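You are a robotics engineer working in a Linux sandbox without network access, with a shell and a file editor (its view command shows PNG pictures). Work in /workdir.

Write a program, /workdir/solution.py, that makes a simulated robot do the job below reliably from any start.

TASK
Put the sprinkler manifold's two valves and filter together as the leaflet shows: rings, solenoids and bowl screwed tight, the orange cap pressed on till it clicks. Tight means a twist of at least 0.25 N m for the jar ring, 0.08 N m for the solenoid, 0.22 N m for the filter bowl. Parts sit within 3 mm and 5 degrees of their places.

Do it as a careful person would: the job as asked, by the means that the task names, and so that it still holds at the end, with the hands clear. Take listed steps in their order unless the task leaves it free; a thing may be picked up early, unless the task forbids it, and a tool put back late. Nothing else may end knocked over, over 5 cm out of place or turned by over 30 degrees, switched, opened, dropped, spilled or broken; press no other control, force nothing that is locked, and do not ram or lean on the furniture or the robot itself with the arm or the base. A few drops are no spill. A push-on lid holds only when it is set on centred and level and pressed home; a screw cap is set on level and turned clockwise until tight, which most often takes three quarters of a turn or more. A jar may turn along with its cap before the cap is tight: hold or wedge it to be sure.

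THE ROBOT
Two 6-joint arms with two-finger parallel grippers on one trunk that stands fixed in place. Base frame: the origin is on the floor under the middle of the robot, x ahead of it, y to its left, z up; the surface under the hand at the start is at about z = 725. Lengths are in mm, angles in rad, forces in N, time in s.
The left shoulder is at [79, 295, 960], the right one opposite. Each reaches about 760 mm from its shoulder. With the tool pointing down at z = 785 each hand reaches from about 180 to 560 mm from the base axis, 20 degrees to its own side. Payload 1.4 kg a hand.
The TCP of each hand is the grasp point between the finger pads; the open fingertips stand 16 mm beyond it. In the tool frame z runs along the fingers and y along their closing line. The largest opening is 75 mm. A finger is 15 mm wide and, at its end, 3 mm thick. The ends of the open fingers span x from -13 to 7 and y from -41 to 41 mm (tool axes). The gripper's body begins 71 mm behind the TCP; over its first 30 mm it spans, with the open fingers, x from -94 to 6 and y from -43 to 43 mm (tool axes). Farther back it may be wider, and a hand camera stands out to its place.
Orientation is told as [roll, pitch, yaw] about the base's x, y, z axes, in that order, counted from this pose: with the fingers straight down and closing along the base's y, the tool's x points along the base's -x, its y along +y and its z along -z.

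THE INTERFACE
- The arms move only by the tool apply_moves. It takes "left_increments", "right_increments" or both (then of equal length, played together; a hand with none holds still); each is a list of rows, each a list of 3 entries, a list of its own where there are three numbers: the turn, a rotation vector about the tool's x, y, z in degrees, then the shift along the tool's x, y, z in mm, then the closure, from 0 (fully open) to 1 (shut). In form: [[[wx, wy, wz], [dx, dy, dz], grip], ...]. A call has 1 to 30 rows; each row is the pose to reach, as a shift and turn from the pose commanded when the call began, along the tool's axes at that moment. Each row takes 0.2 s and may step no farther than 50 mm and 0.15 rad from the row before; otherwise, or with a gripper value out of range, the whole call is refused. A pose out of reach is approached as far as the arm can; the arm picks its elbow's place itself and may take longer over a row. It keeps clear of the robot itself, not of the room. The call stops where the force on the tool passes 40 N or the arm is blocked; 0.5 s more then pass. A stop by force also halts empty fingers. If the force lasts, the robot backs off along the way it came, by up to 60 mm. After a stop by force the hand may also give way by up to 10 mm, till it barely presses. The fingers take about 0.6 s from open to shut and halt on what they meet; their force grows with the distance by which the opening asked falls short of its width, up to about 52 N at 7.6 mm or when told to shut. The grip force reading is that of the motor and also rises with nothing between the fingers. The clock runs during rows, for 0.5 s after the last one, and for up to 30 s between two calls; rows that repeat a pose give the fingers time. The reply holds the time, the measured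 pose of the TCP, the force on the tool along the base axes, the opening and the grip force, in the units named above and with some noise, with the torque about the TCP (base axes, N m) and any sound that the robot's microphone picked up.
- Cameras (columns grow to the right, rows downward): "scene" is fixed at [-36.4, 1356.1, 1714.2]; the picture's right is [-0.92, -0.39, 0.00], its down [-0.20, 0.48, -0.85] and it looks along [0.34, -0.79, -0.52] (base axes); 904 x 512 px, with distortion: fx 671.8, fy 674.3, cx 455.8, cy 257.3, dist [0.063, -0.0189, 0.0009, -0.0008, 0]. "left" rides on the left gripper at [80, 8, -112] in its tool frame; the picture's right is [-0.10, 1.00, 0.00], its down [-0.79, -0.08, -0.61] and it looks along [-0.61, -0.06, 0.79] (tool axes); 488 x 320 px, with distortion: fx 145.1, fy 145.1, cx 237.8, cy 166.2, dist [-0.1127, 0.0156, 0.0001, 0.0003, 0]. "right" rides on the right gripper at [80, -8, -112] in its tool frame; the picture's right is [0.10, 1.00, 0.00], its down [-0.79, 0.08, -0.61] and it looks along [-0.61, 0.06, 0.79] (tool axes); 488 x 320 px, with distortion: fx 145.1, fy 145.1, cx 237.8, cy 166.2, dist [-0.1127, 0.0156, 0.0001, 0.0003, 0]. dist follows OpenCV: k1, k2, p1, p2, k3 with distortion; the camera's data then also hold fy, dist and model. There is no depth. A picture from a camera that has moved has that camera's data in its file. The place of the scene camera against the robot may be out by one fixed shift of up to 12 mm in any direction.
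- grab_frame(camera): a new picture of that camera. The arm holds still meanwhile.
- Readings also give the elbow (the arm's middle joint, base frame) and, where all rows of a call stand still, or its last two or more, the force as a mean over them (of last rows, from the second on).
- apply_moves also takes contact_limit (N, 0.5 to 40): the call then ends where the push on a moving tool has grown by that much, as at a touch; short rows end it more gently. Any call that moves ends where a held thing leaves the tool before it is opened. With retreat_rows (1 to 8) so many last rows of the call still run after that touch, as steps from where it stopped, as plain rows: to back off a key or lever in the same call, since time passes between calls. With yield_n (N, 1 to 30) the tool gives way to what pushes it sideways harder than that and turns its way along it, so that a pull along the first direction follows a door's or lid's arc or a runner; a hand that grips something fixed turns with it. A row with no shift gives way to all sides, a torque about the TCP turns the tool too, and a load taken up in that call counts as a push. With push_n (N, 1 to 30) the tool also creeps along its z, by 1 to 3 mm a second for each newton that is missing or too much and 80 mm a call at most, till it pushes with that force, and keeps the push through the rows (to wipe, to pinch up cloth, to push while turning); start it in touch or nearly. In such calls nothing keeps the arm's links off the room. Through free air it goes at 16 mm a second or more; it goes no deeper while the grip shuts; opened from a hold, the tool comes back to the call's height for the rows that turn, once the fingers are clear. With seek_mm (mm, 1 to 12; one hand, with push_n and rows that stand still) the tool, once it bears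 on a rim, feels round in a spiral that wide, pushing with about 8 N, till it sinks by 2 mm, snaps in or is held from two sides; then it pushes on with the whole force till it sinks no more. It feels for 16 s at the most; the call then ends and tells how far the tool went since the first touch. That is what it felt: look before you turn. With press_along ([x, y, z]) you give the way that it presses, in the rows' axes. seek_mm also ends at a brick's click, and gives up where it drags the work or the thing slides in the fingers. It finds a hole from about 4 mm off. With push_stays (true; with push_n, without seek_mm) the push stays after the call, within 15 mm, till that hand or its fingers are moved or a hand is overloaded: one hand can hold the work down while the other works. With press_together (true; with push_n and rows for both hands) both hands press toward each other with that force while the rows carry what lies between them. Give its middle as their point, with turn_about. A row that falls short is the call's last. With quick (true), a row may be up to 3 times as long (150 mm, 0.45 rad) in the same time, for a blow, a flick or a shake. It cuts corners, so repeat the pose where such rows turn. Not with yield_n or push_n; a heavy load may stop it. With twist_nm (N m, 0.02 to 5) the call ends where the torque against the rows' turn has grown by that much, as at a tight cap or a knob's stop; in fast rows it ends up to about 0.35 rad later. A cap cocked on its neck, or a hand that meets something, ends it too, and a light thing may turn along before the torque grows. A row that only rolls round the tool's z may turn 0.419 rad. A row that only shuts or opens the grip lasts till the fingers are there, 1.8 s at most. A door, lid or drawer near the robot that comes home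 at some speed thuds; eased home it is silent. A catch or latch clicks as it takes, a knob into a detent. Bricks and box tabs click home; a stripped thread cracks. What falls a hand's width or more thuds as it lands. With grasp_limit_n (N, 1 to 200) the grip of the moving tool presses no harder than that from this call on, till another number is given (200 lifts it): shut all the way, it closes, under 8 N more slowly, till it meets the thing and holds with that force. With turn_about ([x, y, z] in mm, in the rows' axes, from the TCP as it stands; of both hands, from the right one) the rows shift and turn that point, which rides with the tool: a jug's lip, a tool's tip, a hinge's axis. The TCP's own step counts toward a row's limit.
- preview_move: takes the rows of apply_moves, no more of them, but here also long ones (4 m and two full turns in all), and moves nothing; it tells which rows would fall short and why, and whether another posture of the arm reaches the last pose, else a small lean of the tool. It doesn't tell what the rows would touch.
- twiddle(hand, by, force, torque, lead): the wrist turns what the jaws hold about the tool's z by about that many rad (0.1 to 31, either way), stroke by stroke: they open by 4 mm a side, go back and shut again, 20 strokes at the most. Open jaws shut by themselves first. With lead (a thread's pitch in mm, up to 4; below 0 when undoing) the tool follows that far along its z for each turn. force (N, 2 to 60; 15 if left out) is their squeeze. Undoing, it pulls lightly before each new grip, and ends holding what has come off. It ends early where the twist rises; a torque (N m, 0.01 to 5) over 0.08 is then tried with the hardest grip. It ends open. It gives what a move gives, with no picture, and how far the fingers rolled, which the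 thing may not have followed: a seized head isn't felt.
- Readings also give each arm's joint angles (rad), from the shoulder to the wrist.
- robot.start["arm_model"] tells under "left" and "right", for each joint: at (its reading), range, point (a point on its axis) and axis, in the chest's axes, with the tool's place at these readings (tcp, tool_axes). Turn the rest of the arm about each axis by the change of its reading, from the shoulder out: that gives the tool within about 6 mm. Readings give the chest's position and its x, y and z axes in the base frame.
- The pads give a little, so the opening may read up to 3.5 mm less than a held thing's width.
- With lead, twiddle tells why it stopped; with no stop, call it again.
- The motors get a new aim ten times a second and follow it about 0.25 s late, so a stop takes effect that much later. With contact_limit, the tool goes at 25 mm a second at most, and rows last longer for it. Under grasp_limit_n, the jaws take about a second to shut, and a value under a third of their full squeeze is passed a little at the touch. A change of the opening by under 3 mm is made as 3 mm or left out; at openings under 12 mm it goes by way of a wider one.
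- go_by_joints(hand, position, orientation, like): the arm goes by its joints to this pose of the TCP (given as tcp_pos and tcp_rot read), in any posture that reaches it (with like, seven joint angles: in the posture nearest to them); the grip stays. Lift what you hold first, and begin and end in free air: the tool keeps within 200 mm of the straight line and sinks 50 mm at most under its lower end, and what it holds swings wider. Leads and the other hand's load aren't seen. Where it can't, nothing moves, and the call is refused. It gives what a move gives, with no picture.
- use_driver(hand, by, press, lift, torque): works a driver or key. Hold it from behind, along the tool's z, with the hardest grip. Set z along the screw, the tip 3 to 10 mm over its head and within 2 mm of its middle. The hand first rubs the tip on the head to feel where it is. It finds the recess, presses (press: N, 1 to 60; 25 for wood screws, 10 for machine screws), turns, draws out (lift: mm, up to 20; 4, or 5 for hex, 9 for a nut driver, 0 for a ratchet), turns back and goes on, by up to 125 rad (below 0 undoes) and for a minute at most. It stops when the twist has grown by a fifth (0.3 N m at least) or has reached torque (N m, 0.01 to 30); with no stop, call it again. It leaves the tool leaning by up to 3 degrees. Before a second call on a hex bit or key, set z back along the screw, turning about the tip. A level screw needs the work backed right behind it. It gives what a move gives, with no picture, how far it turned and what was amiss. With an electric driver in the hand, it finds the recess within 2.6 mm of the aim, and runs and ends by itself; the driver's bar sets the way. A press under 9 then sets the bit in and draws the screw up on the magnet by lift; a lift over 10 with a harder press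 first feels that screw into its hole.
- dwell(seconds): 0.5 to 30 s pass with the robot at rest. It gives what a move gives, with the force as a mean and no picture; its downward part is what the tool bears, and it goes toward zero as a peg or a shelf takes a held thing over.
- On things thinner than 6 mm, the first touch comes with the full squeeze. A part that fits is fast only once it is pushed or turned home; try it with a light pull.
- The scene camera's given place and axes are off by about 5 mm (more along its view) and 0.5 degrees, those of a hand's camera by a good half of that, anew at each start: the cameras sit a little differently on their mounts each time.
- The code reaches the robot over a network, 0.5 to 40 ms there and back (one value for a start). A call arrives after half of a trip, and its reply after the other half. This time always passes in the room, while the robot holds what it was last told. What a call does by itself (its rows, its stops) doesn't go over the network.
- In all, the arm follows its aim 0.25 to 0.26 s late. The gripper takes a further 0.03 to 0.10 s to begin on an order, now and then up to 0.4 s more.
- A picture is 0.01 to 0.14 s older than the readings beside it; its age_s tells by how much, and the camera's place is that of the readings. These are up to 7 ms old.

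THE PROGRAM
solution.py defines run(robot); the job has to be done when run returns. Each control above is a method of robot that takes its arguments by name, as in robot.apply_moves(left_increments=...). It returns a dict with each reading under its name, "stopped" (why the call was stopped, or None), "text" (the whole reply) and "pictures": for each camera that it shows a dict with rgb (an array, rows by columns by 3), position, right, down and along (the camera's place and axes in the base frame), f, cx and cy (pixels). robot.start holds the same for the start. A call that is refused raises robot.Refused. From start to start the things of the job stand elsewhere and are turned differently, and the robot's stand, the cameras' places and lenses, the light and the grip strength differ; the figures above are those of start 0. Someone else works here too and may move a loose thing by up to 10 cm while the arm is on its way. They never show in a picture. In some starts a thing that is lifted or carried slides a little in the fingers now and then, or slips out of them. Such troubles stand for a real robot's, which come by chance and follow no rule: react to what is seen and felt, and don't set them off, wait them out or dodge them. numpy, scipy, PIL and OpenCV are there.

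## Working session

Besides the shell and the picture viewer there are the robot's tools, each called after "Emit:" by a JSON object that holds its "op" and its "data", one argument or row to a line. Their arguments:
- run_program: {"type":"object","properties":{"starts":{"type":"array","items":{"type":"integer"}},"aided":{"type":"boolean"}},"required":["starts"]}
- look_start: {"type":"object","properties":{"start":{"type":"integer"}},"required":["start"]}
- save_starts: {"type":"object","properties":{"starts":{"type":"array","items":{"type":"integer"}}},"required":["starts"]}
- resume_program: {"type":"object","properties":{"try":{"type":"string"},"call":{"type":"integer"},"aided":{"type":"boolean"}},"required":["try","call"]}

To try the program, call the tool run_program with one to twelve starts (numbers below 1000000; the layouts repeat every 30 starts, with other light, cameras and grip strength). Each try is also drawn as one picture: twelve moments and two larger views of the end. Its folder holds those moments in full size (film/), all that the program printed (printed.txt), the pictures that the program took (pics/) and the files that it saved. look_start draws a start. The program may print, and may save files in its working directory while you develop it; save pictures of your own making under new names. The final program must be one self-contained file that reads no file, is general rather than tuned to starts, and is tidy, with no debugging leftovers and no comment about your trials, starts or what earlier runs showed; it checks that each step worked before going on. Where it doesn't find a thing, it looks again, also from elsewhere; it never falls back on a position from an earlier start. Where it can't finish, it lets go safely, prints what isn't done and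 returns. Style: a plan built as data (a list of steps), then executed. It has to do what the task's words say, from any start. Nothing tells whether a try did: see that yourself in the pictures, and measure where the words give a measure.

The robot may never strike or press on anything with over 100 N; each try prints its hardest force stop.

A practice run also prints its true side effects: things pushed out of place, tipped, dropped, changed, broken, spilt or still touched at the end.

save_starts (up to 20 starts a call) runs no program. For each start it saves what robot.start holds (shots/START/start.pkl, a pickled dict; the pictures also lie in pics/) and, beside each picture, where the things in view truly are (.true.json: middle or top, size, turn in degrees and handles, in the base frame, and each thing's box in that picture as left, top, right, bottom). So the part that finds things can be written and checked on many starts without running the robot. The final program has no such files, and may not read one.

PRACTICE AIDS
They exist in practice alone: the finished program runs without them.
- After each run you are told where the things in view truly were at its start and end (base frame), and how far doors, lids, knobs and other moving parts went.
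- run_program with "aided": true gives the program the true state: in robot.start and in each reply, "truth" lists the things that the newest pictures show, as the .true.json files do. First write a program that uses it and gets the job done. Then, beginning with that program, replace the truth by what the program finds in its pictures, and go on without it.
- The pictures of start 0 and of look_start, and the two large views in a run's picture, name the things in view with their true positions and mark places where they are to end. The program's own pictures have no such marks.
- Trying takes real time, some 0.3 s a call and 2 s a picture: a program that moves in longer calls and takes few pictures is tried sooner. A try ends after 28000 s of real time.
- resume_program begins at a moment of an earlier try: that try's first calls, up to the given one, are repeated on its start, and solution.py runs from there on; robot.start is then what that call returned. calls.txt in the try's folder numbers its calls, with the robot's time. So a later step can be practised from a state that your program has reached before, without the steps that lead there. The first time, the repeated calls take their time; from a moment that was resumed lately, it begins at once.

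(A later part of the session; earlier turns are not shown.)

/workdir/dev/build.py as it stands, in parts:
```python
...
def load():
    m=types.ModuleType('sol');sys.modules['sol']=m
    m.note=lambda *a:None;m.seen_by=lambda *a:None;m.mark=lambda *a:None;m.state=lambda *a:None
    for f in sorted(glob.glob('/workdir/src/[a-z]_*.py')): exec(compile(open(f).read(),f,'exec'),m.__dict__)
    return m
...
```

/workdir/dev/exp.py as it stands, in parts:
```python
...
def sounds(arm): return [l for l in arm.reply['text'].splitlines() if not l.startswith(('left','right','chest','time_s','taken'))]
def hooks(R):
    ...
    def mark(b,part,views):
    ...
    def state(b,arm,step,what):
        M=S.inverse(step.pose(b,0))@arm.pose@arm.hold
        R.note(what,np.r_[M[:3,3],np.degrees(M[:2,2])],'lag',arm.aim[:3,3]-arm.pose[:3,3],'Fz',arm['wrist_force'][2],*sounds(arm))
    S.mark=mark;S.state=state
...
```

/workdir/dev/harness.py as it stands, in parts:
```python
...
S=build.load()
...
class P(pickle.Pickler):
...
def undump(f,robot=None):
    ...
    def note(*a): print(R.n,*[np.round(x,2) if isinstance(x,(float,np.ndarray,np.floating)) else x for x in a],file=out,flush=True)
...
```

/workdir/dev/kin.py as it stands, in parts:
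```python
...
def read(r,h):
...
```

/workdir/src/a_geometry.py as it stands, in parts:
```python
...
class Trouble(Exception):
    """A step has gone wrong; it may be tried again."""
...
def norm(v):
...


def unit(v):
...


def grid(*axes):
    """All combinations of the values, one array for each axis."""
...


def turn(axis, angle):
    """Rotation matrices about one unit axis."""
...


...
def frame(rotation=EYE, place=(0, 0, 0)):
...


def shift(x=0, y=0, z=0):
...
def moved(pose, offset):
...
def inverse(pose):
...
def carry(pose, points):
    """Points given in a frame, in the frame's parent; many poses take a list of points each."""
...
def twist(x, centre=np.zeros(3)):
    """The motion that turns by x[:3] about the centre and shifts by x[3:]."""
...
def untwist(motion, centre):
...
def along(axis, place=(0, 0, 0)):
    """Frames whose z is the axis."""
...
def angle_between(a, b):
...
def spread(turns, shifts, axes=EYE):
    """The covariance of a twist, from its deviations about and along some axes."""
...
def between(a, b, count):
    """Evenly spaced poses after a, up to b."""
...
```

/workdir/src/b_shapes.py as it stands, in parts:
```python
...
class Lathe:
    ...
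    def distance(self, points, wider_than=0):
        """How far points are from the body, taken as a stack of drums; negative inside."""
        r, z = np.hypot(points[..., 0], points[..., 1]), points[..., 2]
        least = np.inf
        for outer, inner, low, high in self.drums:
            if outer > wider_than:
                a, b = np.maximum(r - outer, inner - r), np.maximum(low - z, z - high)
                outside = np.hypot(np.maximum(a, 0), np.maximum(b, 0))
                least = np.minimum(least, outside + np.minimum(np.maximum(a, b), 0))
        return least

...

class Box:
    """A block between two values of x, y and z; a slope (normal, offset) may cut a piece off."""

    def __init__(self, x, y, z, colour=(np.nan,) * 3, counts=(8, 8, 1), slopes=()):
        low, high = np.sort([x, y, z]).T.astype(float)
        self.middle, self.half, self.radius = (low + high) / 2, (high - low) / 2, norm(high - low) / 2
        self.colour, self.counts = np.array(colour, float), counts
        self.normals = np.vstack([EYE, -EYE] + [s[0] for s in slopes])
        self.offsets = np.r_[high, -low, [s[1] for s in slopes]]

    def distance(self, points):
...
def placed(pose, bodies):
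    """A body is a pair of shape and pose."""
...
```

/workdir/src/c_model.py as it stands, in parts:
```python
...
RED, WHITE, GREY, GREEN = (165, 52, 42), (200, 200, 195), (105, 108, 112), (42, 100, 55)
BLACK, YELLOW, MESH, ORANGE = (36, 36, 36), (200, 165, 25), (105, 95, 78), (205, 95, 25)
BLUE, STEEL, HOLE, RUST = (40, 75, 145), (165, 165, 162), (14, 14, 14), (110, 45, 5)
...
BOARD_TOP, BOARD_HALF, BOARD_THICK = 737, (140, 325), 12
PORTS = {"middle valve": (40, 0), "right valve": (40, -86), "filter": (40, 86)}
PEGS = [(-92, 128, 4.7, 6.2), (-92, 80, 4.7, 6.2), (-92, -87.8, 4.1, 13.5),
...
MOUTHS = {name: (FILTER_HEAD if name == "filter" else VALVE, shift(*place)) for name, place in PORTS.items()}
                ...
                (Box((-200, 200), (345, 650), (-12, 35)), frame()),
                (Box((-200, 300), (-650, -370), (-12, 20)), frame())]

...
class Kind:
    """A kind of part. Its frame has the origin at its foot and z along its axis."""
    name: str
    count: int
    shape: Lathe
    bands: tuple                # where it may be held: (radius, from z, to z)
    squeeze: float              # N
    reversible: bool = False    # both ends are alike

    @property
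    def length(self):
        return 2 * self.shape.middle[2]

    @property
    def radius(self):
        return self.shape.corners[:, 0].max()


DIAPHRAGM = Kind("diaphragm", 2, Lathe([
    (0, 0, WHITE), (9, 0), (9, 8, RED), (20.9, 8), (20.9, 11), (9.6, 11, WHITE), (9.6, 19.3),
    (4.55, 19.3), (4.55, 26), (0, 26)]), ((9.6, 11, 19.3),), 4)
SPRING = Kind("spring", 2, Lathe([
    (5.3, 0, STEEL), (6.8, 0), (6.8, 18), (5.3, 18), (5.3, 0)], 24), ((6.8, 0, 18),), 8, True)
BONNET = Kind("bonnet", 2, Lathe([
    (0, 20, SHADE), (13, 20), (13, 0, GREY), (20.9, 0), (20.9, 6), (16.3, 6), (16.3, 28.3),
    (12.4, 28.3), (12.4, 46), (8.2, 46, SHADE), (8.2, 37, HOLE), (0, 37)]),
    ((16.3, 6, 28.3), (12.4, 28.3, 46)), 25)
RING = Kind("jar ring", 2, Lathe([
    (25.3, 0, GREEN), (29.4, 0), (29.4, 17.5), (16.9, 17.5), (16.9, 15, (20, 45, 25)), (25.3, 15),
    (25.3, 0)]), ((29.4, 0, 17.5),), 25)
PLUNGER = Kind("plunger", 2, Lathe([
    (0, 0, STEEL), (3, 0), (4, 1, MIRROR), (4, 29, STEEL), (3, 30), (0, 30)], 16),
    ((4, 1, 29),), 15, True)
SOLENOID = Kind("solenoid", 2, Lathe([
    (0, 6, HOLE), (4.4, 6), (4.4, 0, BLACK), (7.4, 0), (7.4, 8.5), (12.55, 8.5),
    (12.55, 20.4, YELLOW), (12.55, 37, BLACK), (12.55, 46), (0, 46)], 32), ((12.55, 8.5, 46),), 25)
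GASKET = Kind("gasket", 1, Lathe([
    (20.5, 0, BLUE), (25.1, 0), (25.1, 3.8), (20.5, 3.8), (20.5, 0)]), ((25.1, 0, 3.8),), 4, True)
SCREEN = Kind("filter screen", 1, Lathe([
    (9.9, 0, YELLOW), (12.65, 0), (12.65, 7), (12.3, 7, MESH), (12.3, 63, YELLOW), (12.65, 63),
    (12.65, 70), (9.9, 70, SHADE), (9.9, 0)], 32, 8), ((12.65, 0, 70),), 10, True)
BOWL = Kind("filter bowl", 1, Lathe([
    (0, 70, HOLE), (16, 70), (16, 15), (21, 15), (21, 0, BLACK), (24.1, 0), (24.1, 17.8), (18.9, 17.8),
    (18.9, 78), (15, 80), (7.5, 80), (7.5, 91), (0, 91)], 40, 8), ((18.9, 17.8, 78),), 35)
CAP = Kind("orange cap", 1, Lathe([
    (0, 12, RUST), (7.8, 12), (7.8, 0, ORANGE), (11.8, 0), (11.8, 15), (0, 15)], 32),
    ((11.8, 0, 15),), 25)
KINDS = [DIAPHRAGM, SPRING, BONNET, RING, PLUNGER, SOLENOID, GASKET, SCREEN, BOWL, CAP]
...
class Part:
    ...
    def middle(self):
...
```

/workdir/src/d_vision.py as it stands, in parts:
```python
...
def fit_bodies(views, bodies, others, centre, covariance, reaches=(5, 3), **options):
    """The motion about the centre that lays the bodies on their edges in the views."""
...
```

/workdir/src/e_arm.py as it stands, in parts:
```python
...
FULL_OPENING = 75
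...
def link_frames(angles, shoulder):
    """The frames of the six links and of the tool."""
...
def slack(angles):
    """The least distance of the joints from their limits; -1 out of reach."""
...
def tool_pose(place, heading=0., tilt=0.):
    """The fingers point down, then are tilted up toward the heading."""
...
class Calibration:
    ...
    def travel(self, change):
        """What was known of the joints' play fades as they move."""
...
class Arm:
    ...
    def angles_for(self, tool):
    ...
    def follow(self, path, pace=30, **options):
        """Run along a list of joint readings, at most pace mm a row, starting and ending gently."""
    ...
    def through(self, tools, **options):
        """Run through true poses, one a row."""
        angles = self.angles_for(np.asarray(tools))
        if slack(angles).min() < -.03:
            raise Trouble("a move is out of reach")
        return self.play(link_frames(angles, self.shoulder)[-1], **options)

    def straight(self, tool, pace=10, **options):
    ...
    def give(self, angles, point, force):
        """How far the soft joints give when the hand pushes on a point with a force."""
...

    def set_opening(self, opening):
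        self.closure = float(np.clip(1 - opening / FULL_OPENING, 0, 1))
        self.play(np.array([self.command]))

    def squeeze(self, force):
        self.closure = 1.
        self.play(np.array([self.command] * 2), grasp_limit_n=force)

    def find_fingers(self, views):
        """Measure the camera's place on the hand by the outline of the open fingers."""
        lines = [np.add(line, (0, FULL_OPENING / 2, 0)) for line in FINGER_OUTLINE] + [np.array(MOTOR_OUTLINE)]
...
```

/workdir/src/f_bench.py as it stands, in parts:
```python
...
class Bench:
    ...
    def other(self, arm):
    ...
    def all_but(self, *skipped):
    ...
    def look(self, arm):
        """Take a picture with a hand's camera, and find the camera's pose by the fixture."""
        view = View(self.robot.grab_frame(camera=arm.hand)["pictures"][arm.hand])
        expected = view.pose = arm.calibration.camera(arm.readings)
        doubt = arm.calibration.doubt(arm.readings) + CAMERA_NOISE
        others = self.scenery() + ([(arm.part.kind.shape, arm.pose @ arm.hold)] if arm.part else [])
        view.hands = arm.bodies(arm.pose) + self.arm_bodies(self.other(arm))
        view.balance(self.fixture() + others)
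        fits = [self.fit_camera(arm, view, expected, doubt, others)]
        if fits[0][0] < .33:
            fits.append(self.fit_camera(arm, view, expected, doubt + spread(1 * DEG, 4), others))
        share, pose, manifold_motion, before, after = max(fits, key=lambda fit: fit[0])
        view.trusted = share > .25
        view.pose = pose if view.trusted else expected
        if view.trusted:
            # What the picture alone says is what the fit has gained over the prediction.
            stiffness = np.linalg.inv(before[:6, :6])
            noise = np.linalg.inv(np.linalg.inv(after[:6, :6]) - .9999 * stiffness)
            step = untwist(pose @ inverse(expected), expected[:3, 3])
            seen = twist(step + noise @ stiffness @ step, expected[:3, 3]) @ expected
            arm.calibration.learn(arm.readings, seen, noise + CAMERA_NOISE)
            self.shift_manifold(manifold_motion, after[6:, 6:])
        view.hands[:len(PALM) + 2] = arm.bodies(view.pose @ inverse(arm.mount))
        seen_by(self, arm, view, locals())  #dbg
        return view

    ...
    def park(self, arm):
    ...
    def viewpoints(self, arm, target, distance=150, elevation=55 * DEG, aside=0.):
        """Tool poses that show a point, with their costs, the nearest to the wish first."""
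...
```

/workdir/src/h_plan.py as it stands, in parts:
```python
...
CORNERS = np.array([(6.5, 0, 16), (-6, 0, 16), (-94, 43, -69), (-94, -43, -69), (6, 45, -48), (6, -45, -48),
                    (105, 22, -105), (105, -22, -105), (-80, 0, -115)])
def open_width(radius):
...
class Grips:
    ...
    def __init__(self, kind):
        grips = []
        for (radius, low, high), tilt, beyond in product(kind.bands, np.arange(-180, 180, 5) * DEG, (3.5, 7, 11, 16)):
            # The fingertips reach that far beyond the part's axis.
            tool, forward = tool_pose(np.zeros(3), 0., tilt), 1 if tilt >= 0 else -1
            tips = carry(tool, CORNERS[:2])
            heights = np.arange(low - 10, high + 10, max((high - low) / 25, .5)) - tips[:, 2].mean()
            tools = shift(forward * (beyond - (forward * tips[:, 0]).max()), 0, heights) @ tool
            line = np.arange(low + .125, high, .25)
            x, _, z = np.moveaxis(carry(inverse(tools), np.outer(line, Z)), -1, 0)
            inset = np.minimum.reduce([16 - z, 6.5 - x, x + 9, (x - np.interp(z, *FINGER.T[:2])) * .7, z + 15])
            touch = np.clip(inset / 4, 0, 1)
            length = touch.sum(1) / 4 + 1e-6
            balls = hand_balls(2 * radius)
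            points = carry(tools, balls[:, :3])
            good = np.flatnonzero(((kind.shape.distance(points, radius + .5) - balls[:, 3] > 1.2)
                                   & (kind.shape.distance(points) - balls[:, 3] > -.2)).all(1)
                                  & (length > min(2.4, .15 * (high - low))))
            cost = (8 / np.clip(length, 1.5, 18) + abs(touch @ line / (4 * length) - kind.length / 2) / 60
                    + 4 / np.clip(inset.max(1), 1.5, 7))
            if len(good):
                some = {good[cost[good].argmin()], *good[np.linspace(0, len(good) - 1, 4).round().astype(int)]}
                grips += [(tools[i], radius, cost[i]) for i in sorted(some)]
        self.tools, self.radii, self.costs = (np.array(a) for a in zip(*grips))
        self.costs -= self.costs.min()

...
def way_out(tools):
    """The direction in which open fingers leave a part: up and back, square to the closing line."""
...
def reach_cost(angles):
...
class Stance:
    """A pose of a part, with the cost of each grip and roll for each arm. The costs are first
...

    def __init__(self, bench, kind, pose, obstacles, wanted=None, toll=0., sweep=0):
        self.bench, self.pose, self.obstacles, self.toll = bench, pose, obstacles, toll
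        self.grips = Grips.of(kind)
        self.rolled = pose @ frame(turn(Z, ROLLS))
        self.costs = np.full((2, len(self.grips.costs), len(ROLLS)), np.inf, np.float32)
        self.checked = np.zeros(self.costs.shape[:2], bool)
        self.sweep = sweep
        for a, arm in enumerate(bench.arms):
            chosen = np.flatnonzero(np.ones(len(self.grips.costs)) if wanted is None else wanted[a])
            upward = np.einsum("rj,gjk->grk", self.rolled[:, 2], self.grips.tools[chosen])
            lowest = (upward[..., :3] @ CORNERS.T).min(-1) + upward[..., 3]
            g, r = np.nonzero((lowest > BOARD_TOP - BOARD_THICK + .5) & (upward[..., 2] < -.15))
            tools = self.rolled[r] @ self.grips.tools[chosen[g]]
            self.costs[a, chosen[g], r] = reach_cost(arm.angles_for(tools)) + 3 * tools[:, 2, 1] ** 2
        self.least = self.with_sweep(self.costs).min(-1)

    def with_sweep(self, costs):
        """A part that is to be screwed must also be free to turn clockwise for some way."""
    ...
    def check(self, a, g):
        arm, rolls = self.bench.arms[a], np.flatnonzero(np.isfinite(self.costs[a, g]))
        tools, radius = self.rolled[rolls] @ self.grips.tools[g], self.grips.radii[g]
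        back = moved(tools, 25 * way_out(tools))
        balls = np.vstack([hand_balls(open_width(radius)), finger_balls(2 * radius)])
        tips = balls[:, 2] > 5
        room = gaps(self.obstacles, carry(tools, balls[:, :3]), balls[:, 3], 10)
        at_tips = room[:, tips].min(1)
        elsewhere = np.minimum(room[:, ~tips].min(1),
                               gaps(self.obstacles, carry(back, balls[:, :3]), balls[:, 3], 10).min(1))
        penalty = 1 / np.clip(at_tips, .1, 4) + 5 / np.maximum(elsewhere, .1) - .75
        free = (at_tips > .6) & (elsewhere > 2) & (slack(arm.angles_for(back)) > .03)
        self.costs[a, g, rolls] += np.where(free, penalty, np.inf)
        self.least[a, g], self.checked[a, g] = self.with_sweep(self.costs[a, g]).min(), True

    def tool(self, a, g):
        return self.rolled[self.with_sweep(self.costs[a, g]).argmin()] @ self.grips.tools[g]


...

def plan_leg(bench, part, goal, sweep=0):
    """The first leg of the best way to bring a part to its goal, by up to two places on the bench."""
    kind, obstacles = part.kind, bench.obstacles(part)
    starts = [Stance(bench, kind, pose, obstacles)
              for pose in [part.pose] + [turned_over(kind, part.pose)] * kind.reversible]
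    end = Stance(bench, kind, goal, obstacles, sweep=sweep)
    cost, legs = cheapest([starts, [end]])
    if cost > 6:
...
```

View /workdir/start0/pics/000_scene.png

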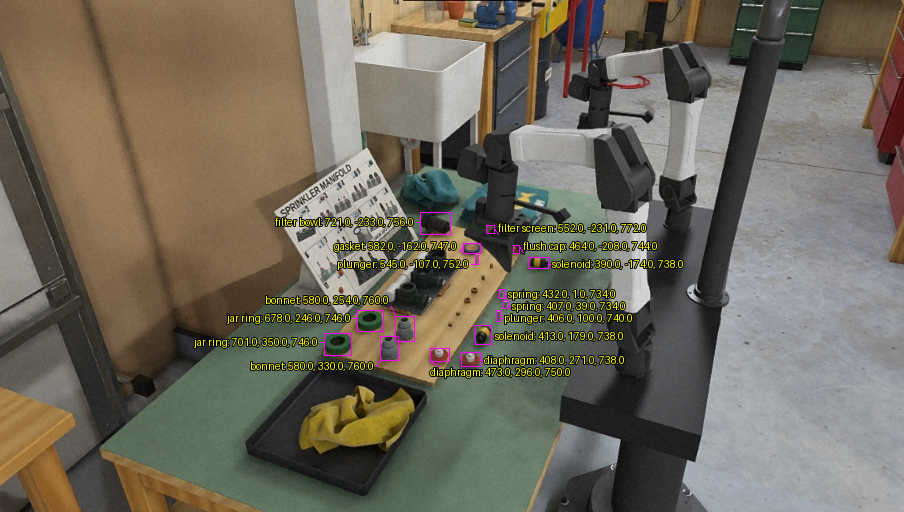

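```bash
cd /workdir; cp -r src tmp/src_v1
python - <<'EOF'
import re
def sub(f,a,b,n=1):
    s=open(f).read();assert s.count(a)>=1,(f,a);open(f,'w').write(s.replace(a,b) if n==0 else s.replace(a,b,n))
# shapes: an oval
sub('src/b_shapes.py','''class Box:
''','''class Oval:
    """A soft ring that is squeezed along y to a share of its width."""

    def __init__(self, lathe, share):
        self.lathe, self.scale = lathe, np.array([1.92 - .92 * share, share, 1])
        self.middle, self.radius = lathe.middle, lathe.radius * self.scale[0]

    def cast(self, eye, rays):
        t, colour, normal = self.lathe.cast(eye / self.scale, unit(rays / self.scale))
        return t / norm(rays / self.scale), colour, normal

    def outline(self, eye):
        points, directions, lengths = self.lathe.outline(eye / self.scale)
        return points * self.scale, unit(directions * self.scale), lengths


class Box:
''')
f='src/c_model.py'
sub(f,"(200, 165, 25), (105, 95, 78)","(200, 165, 25), (128, 122, 104)")
sub(f,"(Box((-200, 300), (-650, -370), (-12, 20)), frame())]","(Box((-200, 300), (-650, -385), (-12, 20)), frame()),\n                (Box((-136, 108), (-590, -372), (-12, 50)), frame())]")
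sub(f,"    reversible: bool = False    # both ends are alike\n","    reversible: bool = False    # both ends are alike\n    squash: float = 0           # how far a soft part is squeezed together\n")
sub(f,"((9.6, 11, 19.3),), 4)","((9.6, 11, 19.3),), 15)")
sub(f,"((6.8, 0, 18),), 8, True)","((6.8, 0, 18),), 12, True)")
sub(f,"(12.4, 28.3, 46)), 25)","(12.4, 28.3, 46)), 30)")
sub(f,"((29.4, 0, 17.5),), 25)","((29.4, 0, 17.5),), 28)")
sub(f,"((4, 1, 29),), 15, True)","((4, 1, 29),), 30, True)")
sub(f,"((25.1, 0, 3.8),), 4, True)","((25.1, 0, 3.8),), 25, True, 4)")
sub(f,"((12.65, 0, 70),), 10, True)","((12.65, 0, 70),), 30, True)")
sub(f,"((18.9, 17.8, 78),), 35)","((18.9, 17.8, 78),), 40)")
sub(f,"((11.8, 0, 15),), 25)","((11.8, 0, 15),), 35)")
sub(f,'''
    @property
    def body(self):
        return self.kind.shape, self.pose
''','''    squeezed: Oval = None       # its shape in the grip, if that is another

    @property
    def body(self):
        return self.squeezed or self.kind.shape, self.pose
''')
f='src/e_arm.py'
sub(f,'''        """Run through true poses, one a row."""
        angles = self.angles_for(np.asarray(tools))
        if slack(angles).min() < -.03:
            raise Trouble("a move is out of reach")
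        return self.play(link_frames(angles, self.shoulder)[-1], **options)
''','''        """Run through true poses, one a row unless they are far apart."""
        angles = self.angles_for(np.asarray(tools))
        if slack(angles).min() < -.03:
            raise Trouble("a move is out of reach")
        commands = [self.command]
        for command in link_frames(angles, self.shoulder)[-1]:
            step = untwist(command @ inverse(commands[-1]), commands[-1][:3, 3])
            commands.extend(between(commands[-1], command, int(max(norm(step[:3]) / .145, norm(step[3:]) / 40)) + 1))
        return self.play(np.array(commands[1:]), **options)
''')
sub(f,'''    def set_opening(self, opening):
        self.closure = float(np.clip(1 - opening / FULL_OPENING, 0, 1))
        self.play(np.array([self.command]))

    def squeeze(self, force):
        self.closure = 1.
        self.play(np.array([self.command] * 2), grasp_limit_n=force)
''','''    def set_opening(self, opening):
        self.closure = float(np.clip(1 - opening / FULL_OPENING, 0, 1))
        self.play(np.array([self.command]))
        if self.adrift:
            self.command = self.reading

    def squeeze(self, force, down_to=0):
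        self.closure = 1 - down_to / FULL_OPENING
        self.play(np.array([self.command] * 2), grasp_limit_n=force)
''')
f='src/f_bench.py'
sub(f,"([(arm.part.kind.shape, arm.pose @ arm.hold)] if arm.part else [])","[(a.part.body[0], a.pose @ a.hold) for a in self.arms if a.part]")
f='src/h_plan.py'
sub(f,'''            good = np.flatnonzero(((kind.shape.distance(points, radius + .5) - balls[:, 3] > 1.2)
                                   & (kind.shape.distance(points) - balls[:, 3] > -.2)).all(1)
                                  & (length > min(2.4, .15 * (high - low))))
            cost = (8 / np.clip(length, 1.5, 18) + abs(touch @ line / (4 * length) - kind.length / 2) / 60
                    + 4 / np.clip(inset.max(1), 1.5, 7))
''','''            margin = (kind.shape.distance(points, radius + .5) - balls[:, 3]).min(1)
            good = np.flatnonzero((margin > 1.2) & (kind.shape.distance(points) - balls[:, 3] > -.2).all(1)
                                  & (length > min(2.4, .15 * (high - low))))
            cost = (8 / np.clip(length, 1.5, 18) + abs(touch @ line / (4 * length) - kind.length / 2) / 60
                    + 4 / np.clip(inset.max(1), 1.5, 7) + 3 / np.clip(margin, 1.2, 5))
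''')
sub(f,"np.linspace(0, len(good) - 1, 4)","np.linspace(0, len(good) - 1, 5)")
EOF
cat > src/i_skills.py <<'EOF'
# ---------------------------------------------------------------- taking and setting down

def refit(bench, part, views, doubt, centre=None, reaches=(5, 3)):
    """Fit a part's pose to pictures; tell the share of its outline that was found."""
    centre = part.middle if centre is None else centre
    motion, _, share = fit_bodies(views, [part.body], bench.all_but(part), centre, doubt, reaches)
    note("refit", part.kind.name, len(views), untwist(motion, part.middle) * ([57] * 3 + [1] * 3), share)  #dbg
    part.pose = motion @ part.pose
    mark(bench, part, views)  #dbg
    return share


def tool_for(target, hold, near):
    """The tool's pose that brings a held part to the target, rolled to be most like another."""
    m = target[:3, :3].T @ near[:3, :3] @ hold[:3, :3]
    return target @ frame(turn(Z, np.arctan2(m[1, 0] - m[0, 1], m[0, 0] + m[1, 1]))) @ inverse(hold)


def home_in(arm, tool, point, away, across, height=1., bias=np.zeros(6), tries=4):
    """Come to a pose from one side, again and again, till what the joints' friction leaves of
    the way is made up for. The miss is judged at a point; the correction is returned."""
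    for attempt in range(tries):
        aim = twist(bias, point) @ tool
        if attempt:
            arrived = arm.through([moved(aim, k * away + s * tool[:3, 1])
                                   for k, s in ((.7, 0), (1, 2), (1, 0), (.65, 0), (.3, 0), (0, 0), (0, 0))])
        else:
            arrived = arm.straight(aim, 7)
        if not arrived:
            raise Trouble("the hand was stopped")
        miss = untwist(tool @ inverse(arm.pose), point)
        note("miss", miss * ([57] * 3 + [1] * 3))  #dbg
        if norm(miss[3:5]) < across and abs(miss[5]) < height or attempt == tries - 1:
            return bias + np.r_[np.zeros(5), miss[5]] / 2
        bias = bias + np.clip(miss, -3, 3) * (.8 if attempt < 1 else .55)


def clear_of(bench, arm, tool, openings, wanted):
    """The nearest pose on the fingers' straight way out of a pose at which they have room."""
    backs = moved(tool, np.arange(25, 106, 10)[:, None] * way_out(tool))
    angles, obstacles = arm.angles_for(backs), bench.obstacles()
    room = np.min([bench.room(arm, angles, obstacles, opening) for opening in openings], 0)
    return backs[np.where(slack(angles) > .02, np.minimum(room, wanted), -np.inf).argmax()]


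def come_near(bench, arm, tool, opening):
    bench.park(bench.other(arm))
    arm.set_opening(opening)
    bench.travel(arm, clear_of(bench, arm, tool, [opening], 11))


def withdraw(bench, arm):
    arm.straight(clear_of(bench, arm, arm.aim, (0, 25, 50, FULL_OPENING), 7), 8)


def held_at(kind, tool, pose):
    """A part's pose in the tool's frame once the fingers have brought its axis into their middle."""
    hold = inverse(tool) @ pose @ shift(*kind.shape.middle)
    axis = unit(hold[:3, 2] * [1, 0, 1])
    return frame(np.stack([np.cross(Y, axis), Y, axis], 1), hold[:3, 3] * [1, 0, 1]) @ shift(*-kind.shape.middle)


def take(bench, part, leg):
    arm, kind, width = leg.arm, part.kind, 2 * leg.radius
    grip = inverse(part.pose) @ leg.take
    come_near(bench, arm, leg.take, open_width(leg.radius))
    part.views.append(bench.look(arm))
    refit(bench, part, part.views, spread(.3 * DEG, (1, 1, .3)))
    tool = part.pose @ grip
    home_in(arm, tool, tool[:3, 3], 6 * way_out(tool), 1.3, .9, tries=3)
    arm.squeeze(kind.squeeze, width - kind.squash if kind.squash else 0)
    note("shut", arm["opening"], width, arm["gripper_force"])  #dbg
    if not -5 < arm["opening"] - width < 2:
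        raise Trouble(f"the fingers missed the {kind.name}")
    arm.part, arm.hold, part.views, part.port = part, held_at(kind, arm.pose, part.pose), [], None
    if not arm.straight(moved(arm.aim, 22 * Z), 6):
        raise Trouble(f"the {kind.name} slipped")
    if kind.squash:
        part.squeezed = Oval(kind.shape, min(1, (arm["opening"] + .5) / width))


def check_hold(bench, arm, views):
    """Measure the held part: it may have slid between the pads or swung about the closing line."""
    part, tool = arm.part, arm.pose
    part.pose = tool @ arm.hold
    share = refit(bench, part, views, spread(np.array([1.2, 4, 1.2]) * DEG, (1.2, .8, 1.2), tool[:3, :3]),
                  carry(tool, 8 * Z), (7, 4, 3))
    arm.hold = inverse(tool) @ part.pose
    return share


def watch(bench, arm, point):
    """Bring the other hand's camera to where it sees a point from the side."""
    watcher = bench.other(arm)
    own = unit((point - (arm.pose @ arm.mount)[:3, 3]) * [1, 1, 0])
    choices = []
    for cost, tool in islice(bench.viewpoints(watcher, point, 160, 35 * DEG, -30 * DEG * watcher.side), 30):
        sight = unit((point - (tool @ watcher.mount)[:3, 3]) * [1, 1, 0])
        choices.append((cost + 3 * (sight @ own) ** 2, tool))
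    if not choices:
        return []
    bench.travel(watcher, min(choices, key=lambda choice: choice[0])[1])
    return [watcher]


def let_go(arm):
    """Take the strain off the arm and open the fingers."""
    part = arm.part
    part.pose = arm.pose @ arm.hold
    arm.through([arm.pose])
    arm.set_opening(open_width(arm["opening"] / 2 + 1 + part.kind.squash / 2))
    arm.part = part.squeezed = None


def set_down(bench, leg):
    arm, part = leg.arm, leg.arm.part
    bench.travel(arm, moved(tool_for(leg.target, arm.hold, leg.put), 20 * Z))
    check_hold(bench, arm, [bench.look(arm)])
    arm.straight(moved(tool_for(leg.target, arm.hold, leg.put), -3.5 * Z), 5)
    let_go(arm)
    part.pose = frame(leg.target[:3, :3], np.r_[part.pose[:2, 3], leg.target[2, 3]])
    withdraw(bench, arm)
    part.views = [bench.look(arm)]
    refit(bench, part, part.views, spread(1 * DEG, (2, 2, .3)))
EOF
cat > src/j_fitting.py <<'EOF'
# ---------------------------------------------------------------- fitting

@dataclass(frozen=True)
class Narrow:
    """Where a part has to find its way: its lip goes into a bore or over a post."""
    rim: float              # the height of the bore's or post's rim above the board
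    radius: float
    lip: float = 0          # the height of the lip on the part
    slant: float = 0        # the lip comes down with its far edge this much lower; below 0 over a post


@dataclass(frozen=True)
class Step:
    """Heights are those of the part's foot above the board."""
    kind: Kind
    port: str
    narrow: Narrow
    rest: float             # where it comes to rest
    guides: tuple = ()      # the kinds of parts that it is aimed at, if not the port itself
    home: float = None      # where it is once it has been screwed or pressed on
    torque: float = None    # N m

    def pose(self, bench, height):
        return bench.manifold @ shift(*PORTS[self.port], height)

    def misfit(self, bench, pose):
        """How far a part is off the port's axis, how it leans and how high it is."""
        local = inverse(self.pose(bench, 0)) @ pose
        return norm(carry(local, self.kind.shape.middle)[:2]), angle_between(local[:3, 2], Z), local[2, 3]


def sight(bench, step, arms):
    """Measure the held part against its guides in the same pictures, so the cameras' errors cancel."""
    views = [bench.look(arm) for arm in arms]
    parts = [p for p in bench.parts if p.port == step.port and p.kind in step.guides]
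    guides = [p.body for p in parts] or placed(bench.manifold, [MOUTHS[step.port]])
    others = [body for body in bench.all_but(*parts) if parts or norm(body[1][:3, 3] - guides[0][1][:3, 3]) > 1]
    others.append((arms[0].part.body[0], arms[0].pose @ arms[0].hold))
    centre = step.pose(bench, step.narrow.rim)[:3, 3]
    for view in views:
        doubt = spread(1e-4, (.9, .9, .2), along(unit(centre - view.eye))[:3, :3])
        motion, _, share = fit_bodies([view], guides, others, centre, doubt, (3,), above=centre[2] - 40)
        note("guide", untwist(motion, centre)[3:], share)  #dbg
        view.pose, view.hands = inverse(motion) @ view.pose, placed(inverse(motion), view.hands)
    return check_hold(bench, arms[0], views)


class Insertion:
    """Sets a held part in its place as one does by hand: it comes down slanting and a little
    short, slides on till its low edge meets the wall, and straightens as it sinks."""

    def __init__(self, bench, step, arms, near):
        self.bench, self.step, self.arms, self.arm, self.near = bench, step, arms, arms[0], near
        self.narrow, self.bias = step.narrow, np.zeros(6)
        self.forward = unit(np.cross(near[:3, 1], Z))
        self.forward *= np.sign(self.forward @ (near[:3, 3] - self.arm.shoulder[:3, 3]))
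        self.across = np.cross(Z, self.forward)
        self.seat = step.rest + self.narrow.lip - self.narrow.rim

    @property
    def point(self):
        return self.step.pose(self.bench, self.narrow.rim)[:3, 3]

    def tool(self, up, ahead=0., aside=0., slant=0.):
        """The tool's pose with the lip's middle so far from the rim's."""
        level = self.step.pose(self.bench, self.narrow.rim - self.narrow.lip)
        tool = twist(np.r_[slant * self.across, np.zeros(3)], self.point) @ tool_for(level, self.arm.hold, self.near)
        return moved(tool, up * Z + ahead * self.forward + aside * self.across)

    def play(self, *stations):
        """Run through (up, ahead, aside, slant), in small steps from each to the next."""
        rows = [row for a, b in zip(stations, stations[1:])
                for row in np.linspace(a, b, int(norm(np.subtract(a, b) * [1, 1.5, 1.5, 60]) / 2.5) + 2)[1:]]
        if not self.arm.through([twist(self.bias, self.point) @ self.tool(*row) for row in rows]):
            raise Trouble("the hand was stopped")

    @property
    def depth(self):
        """How far the lip is below the rim."""
        return self.narrow.rim - self.narrow.lip - self.step.misfit(self.bench, self.arm.pose @ self.arm.hold)[2]

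    def hover(self, ahead, aside, slant, measure):
        up = 2.5 + self.narrow.radius * abs(slant)
        if measure:
            home_in(self.arm, self.tool(up + 1.5, ahead, aside, slant), self.point, 5 * Z, 9, 9, self.bias, 1)
            sight(self.bench, self.step, self.arms)
        self.bias = home_in(self.arm, self.tool(up, ahead, aside, slant), self.point, 5 * Z, .5, 1.2, self.bias)
        state(self.bench, self.arm, self.step, "entry")  #dbg
        return up

    def sink(self, start, up):
        """Go down from a station; where the part catches, circle a little."""
        self.play(start, (up, 0, 0, 0))
        state(self.bench, self.arm, self.step, f"sink {up:.1f}")  #dbg
        for radius in (2.5, 4):
            if self.depth > -max(up, self.seat) - 2:
                return True
            self.play((up, 0, 0, 0), *[(up - 1, radius * np.cos(a), radius * np.sin(a), 0)
                                       for a in np.arange(7) * 72 * DEG], (up - 1, 0, 0, 0))
            state(self.bench, self.arm, self.step, f"wiggle {radius}")  #dbg
        return self.depth > -max(up, self.seat) - 2

    def attempt(self, number):
        slant = self.narrow.slant * (number % 3 < 2)
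        short = np.clip(self.narrow.radius / 4, 1.2, 3) * bool(slant)
        aside = (0, 0, 0, 1, -1, .7, -.7, 1.6, -1.6)[number % 9]
        up = self.hover(-short, aside, slant, True)
        start = (up, -short, aside, slant)
        if slant:
            slid = (-2, 2.5, aside, slant)
            self.play(start, (-1.5, -short, aside, slant), slid)
            state(self.bench, self.arm, self.step, "slid")  #dbg
            start = (-3.5, 1.5, 0, 0)
            self.play(slid, start)
        first, last = max(-6.5, self.seat - 2), self.seat - 2
        if self.sink(start, first) and (first == last or self.sink((first, 0, 0, 0), last)):
            sight(self.bench, self.step, self.arms)
            state(self.bench, self.arm, self.step, "seated")  #dbg
            if self.depth > -self.seat - 2.2:
                return True
        self.arm.straight(moved(self.arm.aim, (max(self.depth, 0) + 7) * Z), 5)
        return False

    def insert(self):
        if not any(self.attempt(number) for number in range(7)):
            raise Trouble(f"the {self.step.kind.name} does not go in")

    def hook(self):
        """A soft ring is oval in the grip. Its near end is hooked over the post; when it is let
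        go, it springs round and drops."""
        slant = self.narrow.slant
        up = self.hover(-1, 0, slant, True)
        self.play((up, -1, 0, slant), (-1.5, -1, 0, slant), (-1.5, 3, 0, slant))
        state(self.bench, self.arm, self.step, "hooked")  #dbg


def press(arm, point, forces):
    """Push straight down on a point, harder and harder, till there is a click. The command runs
    ahead by what the joints give, so the hand keeps its place and its angle."""
    aim, start, bias, clicked = arm.aim, arm.pose, np.zeros(6), False
    for force in forces:
        angles = arm.angles_for(twist(bias, point) @ aim)
        arm.follow([angles + arm.give(angles, point, -force * Z)], 3)
        note("press", force, untwist(arm.pose @ inverse(start), point) * ([57] * 3 + [1] * 3), np.array(arm["wrist_force"]), arm["opening"], sounds(arm))  #dbg
        clicked = "click" in arm.reply["text"]
        if clicked:
            break
        bias = bias + untwist(start @ inverse(arm.pose), point) * [.5, .5, .5, .7, .7, 0]
    arm.follow([arm.angles_for(aim)], 6)
    return clicked


def poke(bench, point, forces):
    """Press on a point from above with the shut fingers' lower corner."""
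    choices, obstacles = [], bench.obstacles()
    for arm in bench.arms:
        offset = point - arm.shoulder[:3, 3]
        swing, tilt = grid(np.arange(-45, 46, 15) * DEG, np.arange(15, 71, 5) * DEG)
        tools = tool_pose(point, np.arctan2(offset[1], offset[0]) + swing, tilt) @ shift(*-CORNERS[0])
        angles = arm.angles_for(moved(tools, 8 * Z))
        costs = reach_cost(angles) + 2 * tilt + abs(swing) + 10 / np.clip(bench.room(arm, angles, obstacles, 0), .1, 7)
        costs = np.where(slack(angles) > .15, costs, np.inf)
        choices.append((costs.min(), arm, tools[costs.argmin()]))
    cost, arm, tool = min(choices, key=lambda choice: choice[0])
    if cost > 10:
        raise Trouble("no way to press there")
    come_near(bench, arm, tool, 0)
    bench.look(arm)
    bias = home_in(arm, moved(tool, 4 * Z), point, 5 * Z, 1, 1.2)
    arm.straight(twist(bias, point) @ moved(tool, -1.5 * Z), 3)
    clicked = press(arm, point, forces)
    withdraw(bench, arm)
    return arm, clicked


def best_stroke(bench, part, pose):
    """The arm, the grip, the angle and the radius for the strokes that screw a part down to a pose."""
    stance, choices = Stance(bench, part.kind, pose, bench.obstacles(part)), []
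    for stance.sweep in (13, 11, 9, 7, 5, 3):
        stance.least = stance.with_sweep(stance.costs).min(-1)
        while np.isfinite(stance.least).any():
            costs = stance.least + stance.grips.costs + 25 / stance.sweep
            a, g = np.unravel_index(costs.argmin(), costs.shape)
            if stance.checked[a, g]:
                choices.append((costs[a, g], bench.arms[a], inverse(pose) @ stance.tool(a, g),
                                stance.sweep * 10 * DEG, stance.grips.radii[g]))
                break
            stance.check(a, g)
    if not choices:
        raise Trouble(f"no way to turn the {part.kind.name}")
    return min(choices, key=lambda choice: choice[0])[1:]


def arc(tool, centre, start, end, step=.14):
    """Poses of the tool on its way clockwise round an upright axis."""
    angles = np.linspace(start, end, int(abs(end - start) / step) + 2)[1:]
    return twist(np.outer(-angles, np.eye(6)[2]), centre) @ tool


def twist_felt(arm, centre):
    lever = (arm.pose[:3, 3] - centre) / 1000
    return arm["moment"][2] + np.cross(lever, arm["wrist_force"])[2]


def valve_steps(port):
    return [Step(DIAPHRAGM, port, Narrow(50, 21, 8, 5 * DEG), 35.3),
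            Step(SPRING, port, Narrow(61.3, 5, 0, -10 * DEG), 55, (DIAPHRAGM,)),
            Step(BONNET, port, Narrow(50, 21, 0, 5 * DEG), 46.3),
            Step(RING, port, Narrow(74.6, 16.5, 15, -5 * DEG), 48, (BONNET,), 39.8, .25),
            Step(PLUNGER, port, Narrow(83.3, 4, 0, 0), 77.2, (BONNET,)),
            Step(SOLENOID, port, Narrow(107.2, 4, 0, 0), 89, (BONNET, PLUNGER), 83.8, .08)]


PLAN = [step for pair in zip(valve_steps("middle valve"), valve_steps("right valve")) for step in pair] + [
    Step(GASKET, "filter", Narrow(50, 20, 0, -8 * DEG), 37),
    Step(SCREEN, "filter", Narrow(50, 13, 0, 6 * DEG), 42),
    Step(BOWL, "filter", Narrow(50, 20), 48.7, (), 39.5, .22),
    Step(CAP, "filter", Narrow(130.5, 7.5, 0, -8 * DEG), 126, (BOWL,), 119)]
EOF
sed -i 's/m.state=lambda \*a:None/m.state=lambda *a:None;m.sounds=lambda *a:None/' dev/build.py
cat > dev/t23.py <<'EOF'
from harness import *
import glob
for f in sorted(glob.glob('/workdir/runs/01[23]_start*/ck_survey.pkl'),key=lambda f:int(f.split('start')[1].split('/')[0])):
    n=int(f.split('start')[1].split('/')[0])
    if len(sys.argv)>2 and str(n) not in sys.argv[2].split(','): continue
    b=undump(f,None);out=[]
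    for p in b.parts: p.squeezed=None
    for step in S.PLAN:
        if step.kind.name.split()[-1] not in sys.argv[1].split(','): continue
        part=max([p for p in b.parts if p.kind is step.kind],key=lambda p:p.middle[1]*(1 if step.port!='right valve' else -1))
        S.note=lambda *a:out.append(f'{a[1][-6:]} {a[2]:.1f} '+' '.join(f'{h[0]}{t}/{z}' for h,t,z,_ in a[3]))
        try: S.plan_leg(b,part,step.pose(b,50 if step.kind is S.GASKET else step.rest),4 if step.torque else 0)
        except S.Trouble as e: out.append(str(e))
    print(n,' | '.join(out),flush=True)
EOF
cd dev; time python t23.py gasket,screen,bowl,cap
```

```text
Traceback (most recent call last):
  File "/workdir/dev/t23.py", line 12, in <module>
    try: S.plan_leg(b,part,step.pose(b,50 if step.kind is S.GASKET else step.rest),4 if step.torque else 0)
         ~~~~~~~~~~^^^^^^^^^^^^^^^^^^^^^^^^^^^^^^^^^^^^^^^^^^^^^^^^^^^^^^^^^^^^^^^^^^^^^^^^^^^^^^^^^^^^^^^^
  File "/workdir/src/h_plan.py", line 185, in plan_leg
    starts = [Stance(bench, kind, pose, obstacles)
              ~~~~~~^^^^^^^^^^^^^^^^^^^^^^^^^^^^^^
  File "/workdir/src/h_plan.py", line 66, in __init__
    self.grips = Grips.of(kind)
                 ~~~~~~~~^^^^^^
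  File "/workdir/src/h_plan.py", line 45, in of
    cls.known[kind] = cls(kind)
                      ~~~^^^^^^
  File "/workdir/src/h_plan.py", line 31, in __init__
    margin = (kind.shape.distance(points, radius + .5) - balls[:, 3]).min(1)
numpy.exceptions.AxisError: axis 1 is out of bounds for array of dimension 1

real	0m0.474s
user	0m0.322s
sys	0m0.075s
```

```bash
cd /workdir; ls src; sed -i 's/        least = np.inf$/        least = np.full(r.shape, np.inf)/' src/b_shapes.py; grep -n "least = np.full" src/b_shapes.py; cd dev; time python t23.py gasket,screen,bowl,cap
```

```text
a_geometry.py
b_shapes.py
c_model.py
d_vision.py
e_arm.py
f_bench.py
h_plan.py
i_skills.py
j_fitting.py
31:        least = np.full(r.shape, np.inf)
0 gasket 15.1 r20/3.1 l-30/3.9 | screen 0.8 r65/49.0 | r bowl 3.3 r-45/63.0 l45/36.9 | ge cap 1.0 l50/7.6
1 gasket 1.9 r45/0.2 | screen 0.2 r45/26.6 | r bowl 4.5 r105/44.2 r70/39.3 | ge cap 1.0 r50/7.6
2 gasket 1.5 r30/-0.9 | screen 0.3 r40/26.6 | r bowl 0.2 r40/29.6 | ge cap 1.0 r45/7.0
3 gasket 1.7 r45/0.2 | screen 0.2 r45/26.6 | r bowl 4.0 r90/44.2 r60/39.3 | ge cap 4.4 l-130/7.2 r80/5.2
4 gasket 1.5 r30/-0.9 | screen 0.2 r40/26.6 | r bowl 2.8 r80/44.2 | ge cap 1.0 r40/6.4
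5 no way to take the gasket | screen 0.9 r60/46.2 | r bowl 2.7 r-45/38.9 l45/36.9 | ge cap 1.0 l40/6.4
6 gasket 1.8 l45/0.2 | screen 0.3 r50/26.6 | r bowl 2.6 r-50/36.5 l40/29.6 | ge cap 0.9 l40/6.4
7 gasket 1.8 l45/0.2 | screen 0.4 l55/29.4 | r bowl 3.6 r125/48.9 l50/36.9 | ge cap 3.7 r80/1.0
8 gasket 5.5 r55/-1.3 | screen 2.4 r60/65.8 | r bowl 1.0 r75/41.8 | ge cap 0.9 l45/7.0
9 gasket 2.0 r55/1.7 | screen 0.4 r55/29.4 | r bowl 1.0 r75/41.8 | ge cap 1.0 l50/7.6
10 gasket 1.7 r45/-2.8 | screen 0.3 r45/26.6 | r bowl 2.5 r-45/36.5 l40/29.6 | ge cap 4.7 l-130/7.2 r80/5.2
11 gasket 1.8 l45/0.2 | screen 0.3 l55/29.4 | r bowl 2.9 r80/51.4 | ge cap 0.7 l40/6.4
12 gasket 2.3 r45/0.2 | screen 0.3 r50/26.6 | r bowl 3.5 r-70/43.7 l40/29.6 | ge cap 0.9 l45/7.0
13 gasket 1.8 r45/0.2 | screen 0.3 r50/26.6 | r bowl 4.3 r130/51.3 l55/39.3 | ge cap 1.5 r50/7.6
14 gasket 2.3 r50/1.2 | screen 0.3 r55/29.4 | r bowl 1.4 r70/41.7 | ge cap 4.3 l-135/7.8 r80/5.2
15 gasket 1.7 r45/-2.8 | screen 0.2 r45/26.6 | r bowl 0.2 r45/36.9 | ge cap 1.0 r45/7.0
16 gasket 1.5 r30/-0.9 | screen 7.2 r-45/65.4 | r bowl 0.2 r45/36.9 | ge cap 1.0 r40/6.4
17 gasket 1.6 r30/-0.9 | screen 0.2 r40/26.6 | r bowl 2.6 r-45/36.5 l45/36.9 | ge cap 1.0 r40/6.4
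18 gasket 1.8 r45/0.2 | screen 0.3 r50/26.6 | r bowl 3.2 r-65/53.3 l45/36.9 | ge cap 0.9 l45/7.0
19 gasket 1.7 r45/0.2 | screen 0.2 r45/26.6 | r bowl 4.5 r75/51.4 | ge cap 1.0 r45/7.0
20 gasket 1.8 l45/0.2 | screen 0.4 r55/29.4 | r bowl 3.2 r120/49.0 l50/36.9 | ge cap 0.9 l45/7.0
21 gasket 1.7 r45/0.2 | screen 0.2 r45/26.6 | r bowl 3.2 r140/63.3 l50/36.9 | ge cap 0.8 l45/7.0
22 gasket 2.0 r55/1.7 | screen 0.4 r50/26.6 | r bowl 3.3 r135/58.5 l50/36.9 | ge cap 0.8 l40/6.4
23 gasket 1.7 r45/0.2 | screen 0.2 r45/26.6 | r bowl 3.2 r130/53.7 l45/36.9 | ge cap 1.8 r-55/4.8
real	1m46.311s
user	1m45.399s
sys	0m0.667s
```

```bash
cd /workdir; cat > dev/ed.py <<'EOF'
def sub(f,a,b,n=1):
    f='/workdir/'+f if not f.startswith('/') else f
    s=open(f).read();assert s.count(a)>=1,(f,a);open(f,'w').write(s.replace(a,b) if n==0 else s.replace(a,b,n))
EOF
cd dev; python - <<'EOF'
from ed import sub
f='src/h_plan.py'
sub(f,'''            if len(good):
                some = {good[cost[good].argmin()], *good[np.linspace(0, len(good) - 1, 5).round().astype(int)]}
''','''            if kind.squash:
                # A soft ring rolls out of the fingertips: the deeper it sits between them the better.
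                cost = cost + .6 * abs(carry(tools, CORNERS[:2])[..., 2].min(1) + 6.5)
            if len(good):
                spaced = np.linspace(0, len(good) - 1, 20 if kind.squash else 5).round().astype(int)
                some = {good[cost[good].argmin()], *good[spaced]}
''')
sub(f,"wanted=None, toll=0., sweep=0):","wanted=None, toll=0., sweep=0, slants=(0,)):")
sub(f,'''        self.sweep = sweep
''','''        self.sweep, self.slants = sweep, slants
''')
sub(f,'''            tools = self.rolled[r] @ self.grips.tools[chosen[g]]
            self.costs[a, chosen[g], r] = reach_cost(arm.angles_for(tools)) + 3 * tools[:, 2, 1] ** 2
        self.least = self.with_sweep(self.costs).min(-1)
''','''            tools = np.array([self.tools(chosen[g], r, slant) for slant in slants])
            self.costs[a, chosen[g], r] = reach_cost(arm.angles_for(tools)).max(0) + 3 * tools[0, :, 2, 1] ** 2
        self.least = self.with_sweep(self.costs).min(-1)

    def tools(self, g, r, slant=0):
        """A slant lowers the part's edge that is far from the hand."""
        grips = self.grips.tools[g]
        return self.rolled[r] @ (frame(turn(Y, slant * np.sign(grips[..., 0, 2]))) @ grips if slant else grips)
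''')
sub(f,"tools, radius = self.rolled[rolls] @ self.grips.tools[g], self.grips.radii[g]","tools, radius = self.tools(g, rolls, self.slants[0]), self.grips.radii[g]")
sub(f,"return self.rolled[self.with_sweep(self.costs[a, g]).argmin()] @ self.grips.tools[g]","return self.tools(g, self.with_sweep(self.costs[a, g]).argmin())")
sub(f,"def plan_leg(bench, part, goal, sweep=0):","def plan_leg(bench, part, goal, **demands):")
sub(f,"end = Stance(bench, kind, goal, obstacles, sweep=sweep)","end = Stance(bench, kind, goal, obstacles, **demands)")
f='src/j_fitting.py'
sub(f,'''    def misfit(self''','''    def plan_leg(self, bench, part):
        if self.kind.squash:
            return plan_leg(bench, part, self.pose(bench, self.narrow.rim), slants=(self.narrow.slant,))
        return plan_leg(bench, part, self.pose(bench, self.rest), sweep=3 if self.torque else 0,
                        slants=(0, self.narrow.slant))

    def misfit(self''')
sub(f,"0, -8 * DEG), 37)","0, -10 * DEG), 37)")
sub('dev/t23.py',"S.plan_leg(b,part,step.pose(b,50 if step.kind is S.GASKET else step.rest),4 if step.torque else 0)","step.plan_leg(b,part)")
EOF
time python t23.py gasket,screen | cut -c1-100 | paste - - | column -t -s$'\t'
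```

```text
bash: column: command not found

real	1m4.081s
user	1m1.696s
sys	0m2.239s
```

```bash
cd /workdir/dev; time python t23.py gasket,screen 0,1,2,5,8,9,12,14,16,22| cut -c1-100
```

```text
0 gasket 1.9 r50/-1.3 | screen 1.3 r70/51.8
1 gasket 1.4 r40/-2.3 | screen 0.3 r50/26.6
2 gasket 1.2 r25/-3.4 | screen 0.4 r45/26.6
5 gasket 1.7 r50/-1.3 | screen 2.5 r70/68.6
8 gasket 1.7 r50/-1.3 | screen 4.8 r65/63.0
9 gasket 1.3 r40/-2.3 | screen 0.4 r60/29.4
12 gasket 1.5 r40/-2.3 | screen 0.4 r60/29.4
14 gasket 1.5 r40/-2.3 | screen 0.4 r60/29.4
16 gasket 1.2 r25/-3.4 | screen 7.5 r-45/65.4
22 gasket 1.3 r40/-2.3 | screen 0.7 r55/29.4
real	0m27.246s
user	0m26.094s
sys	0m1.134s
```

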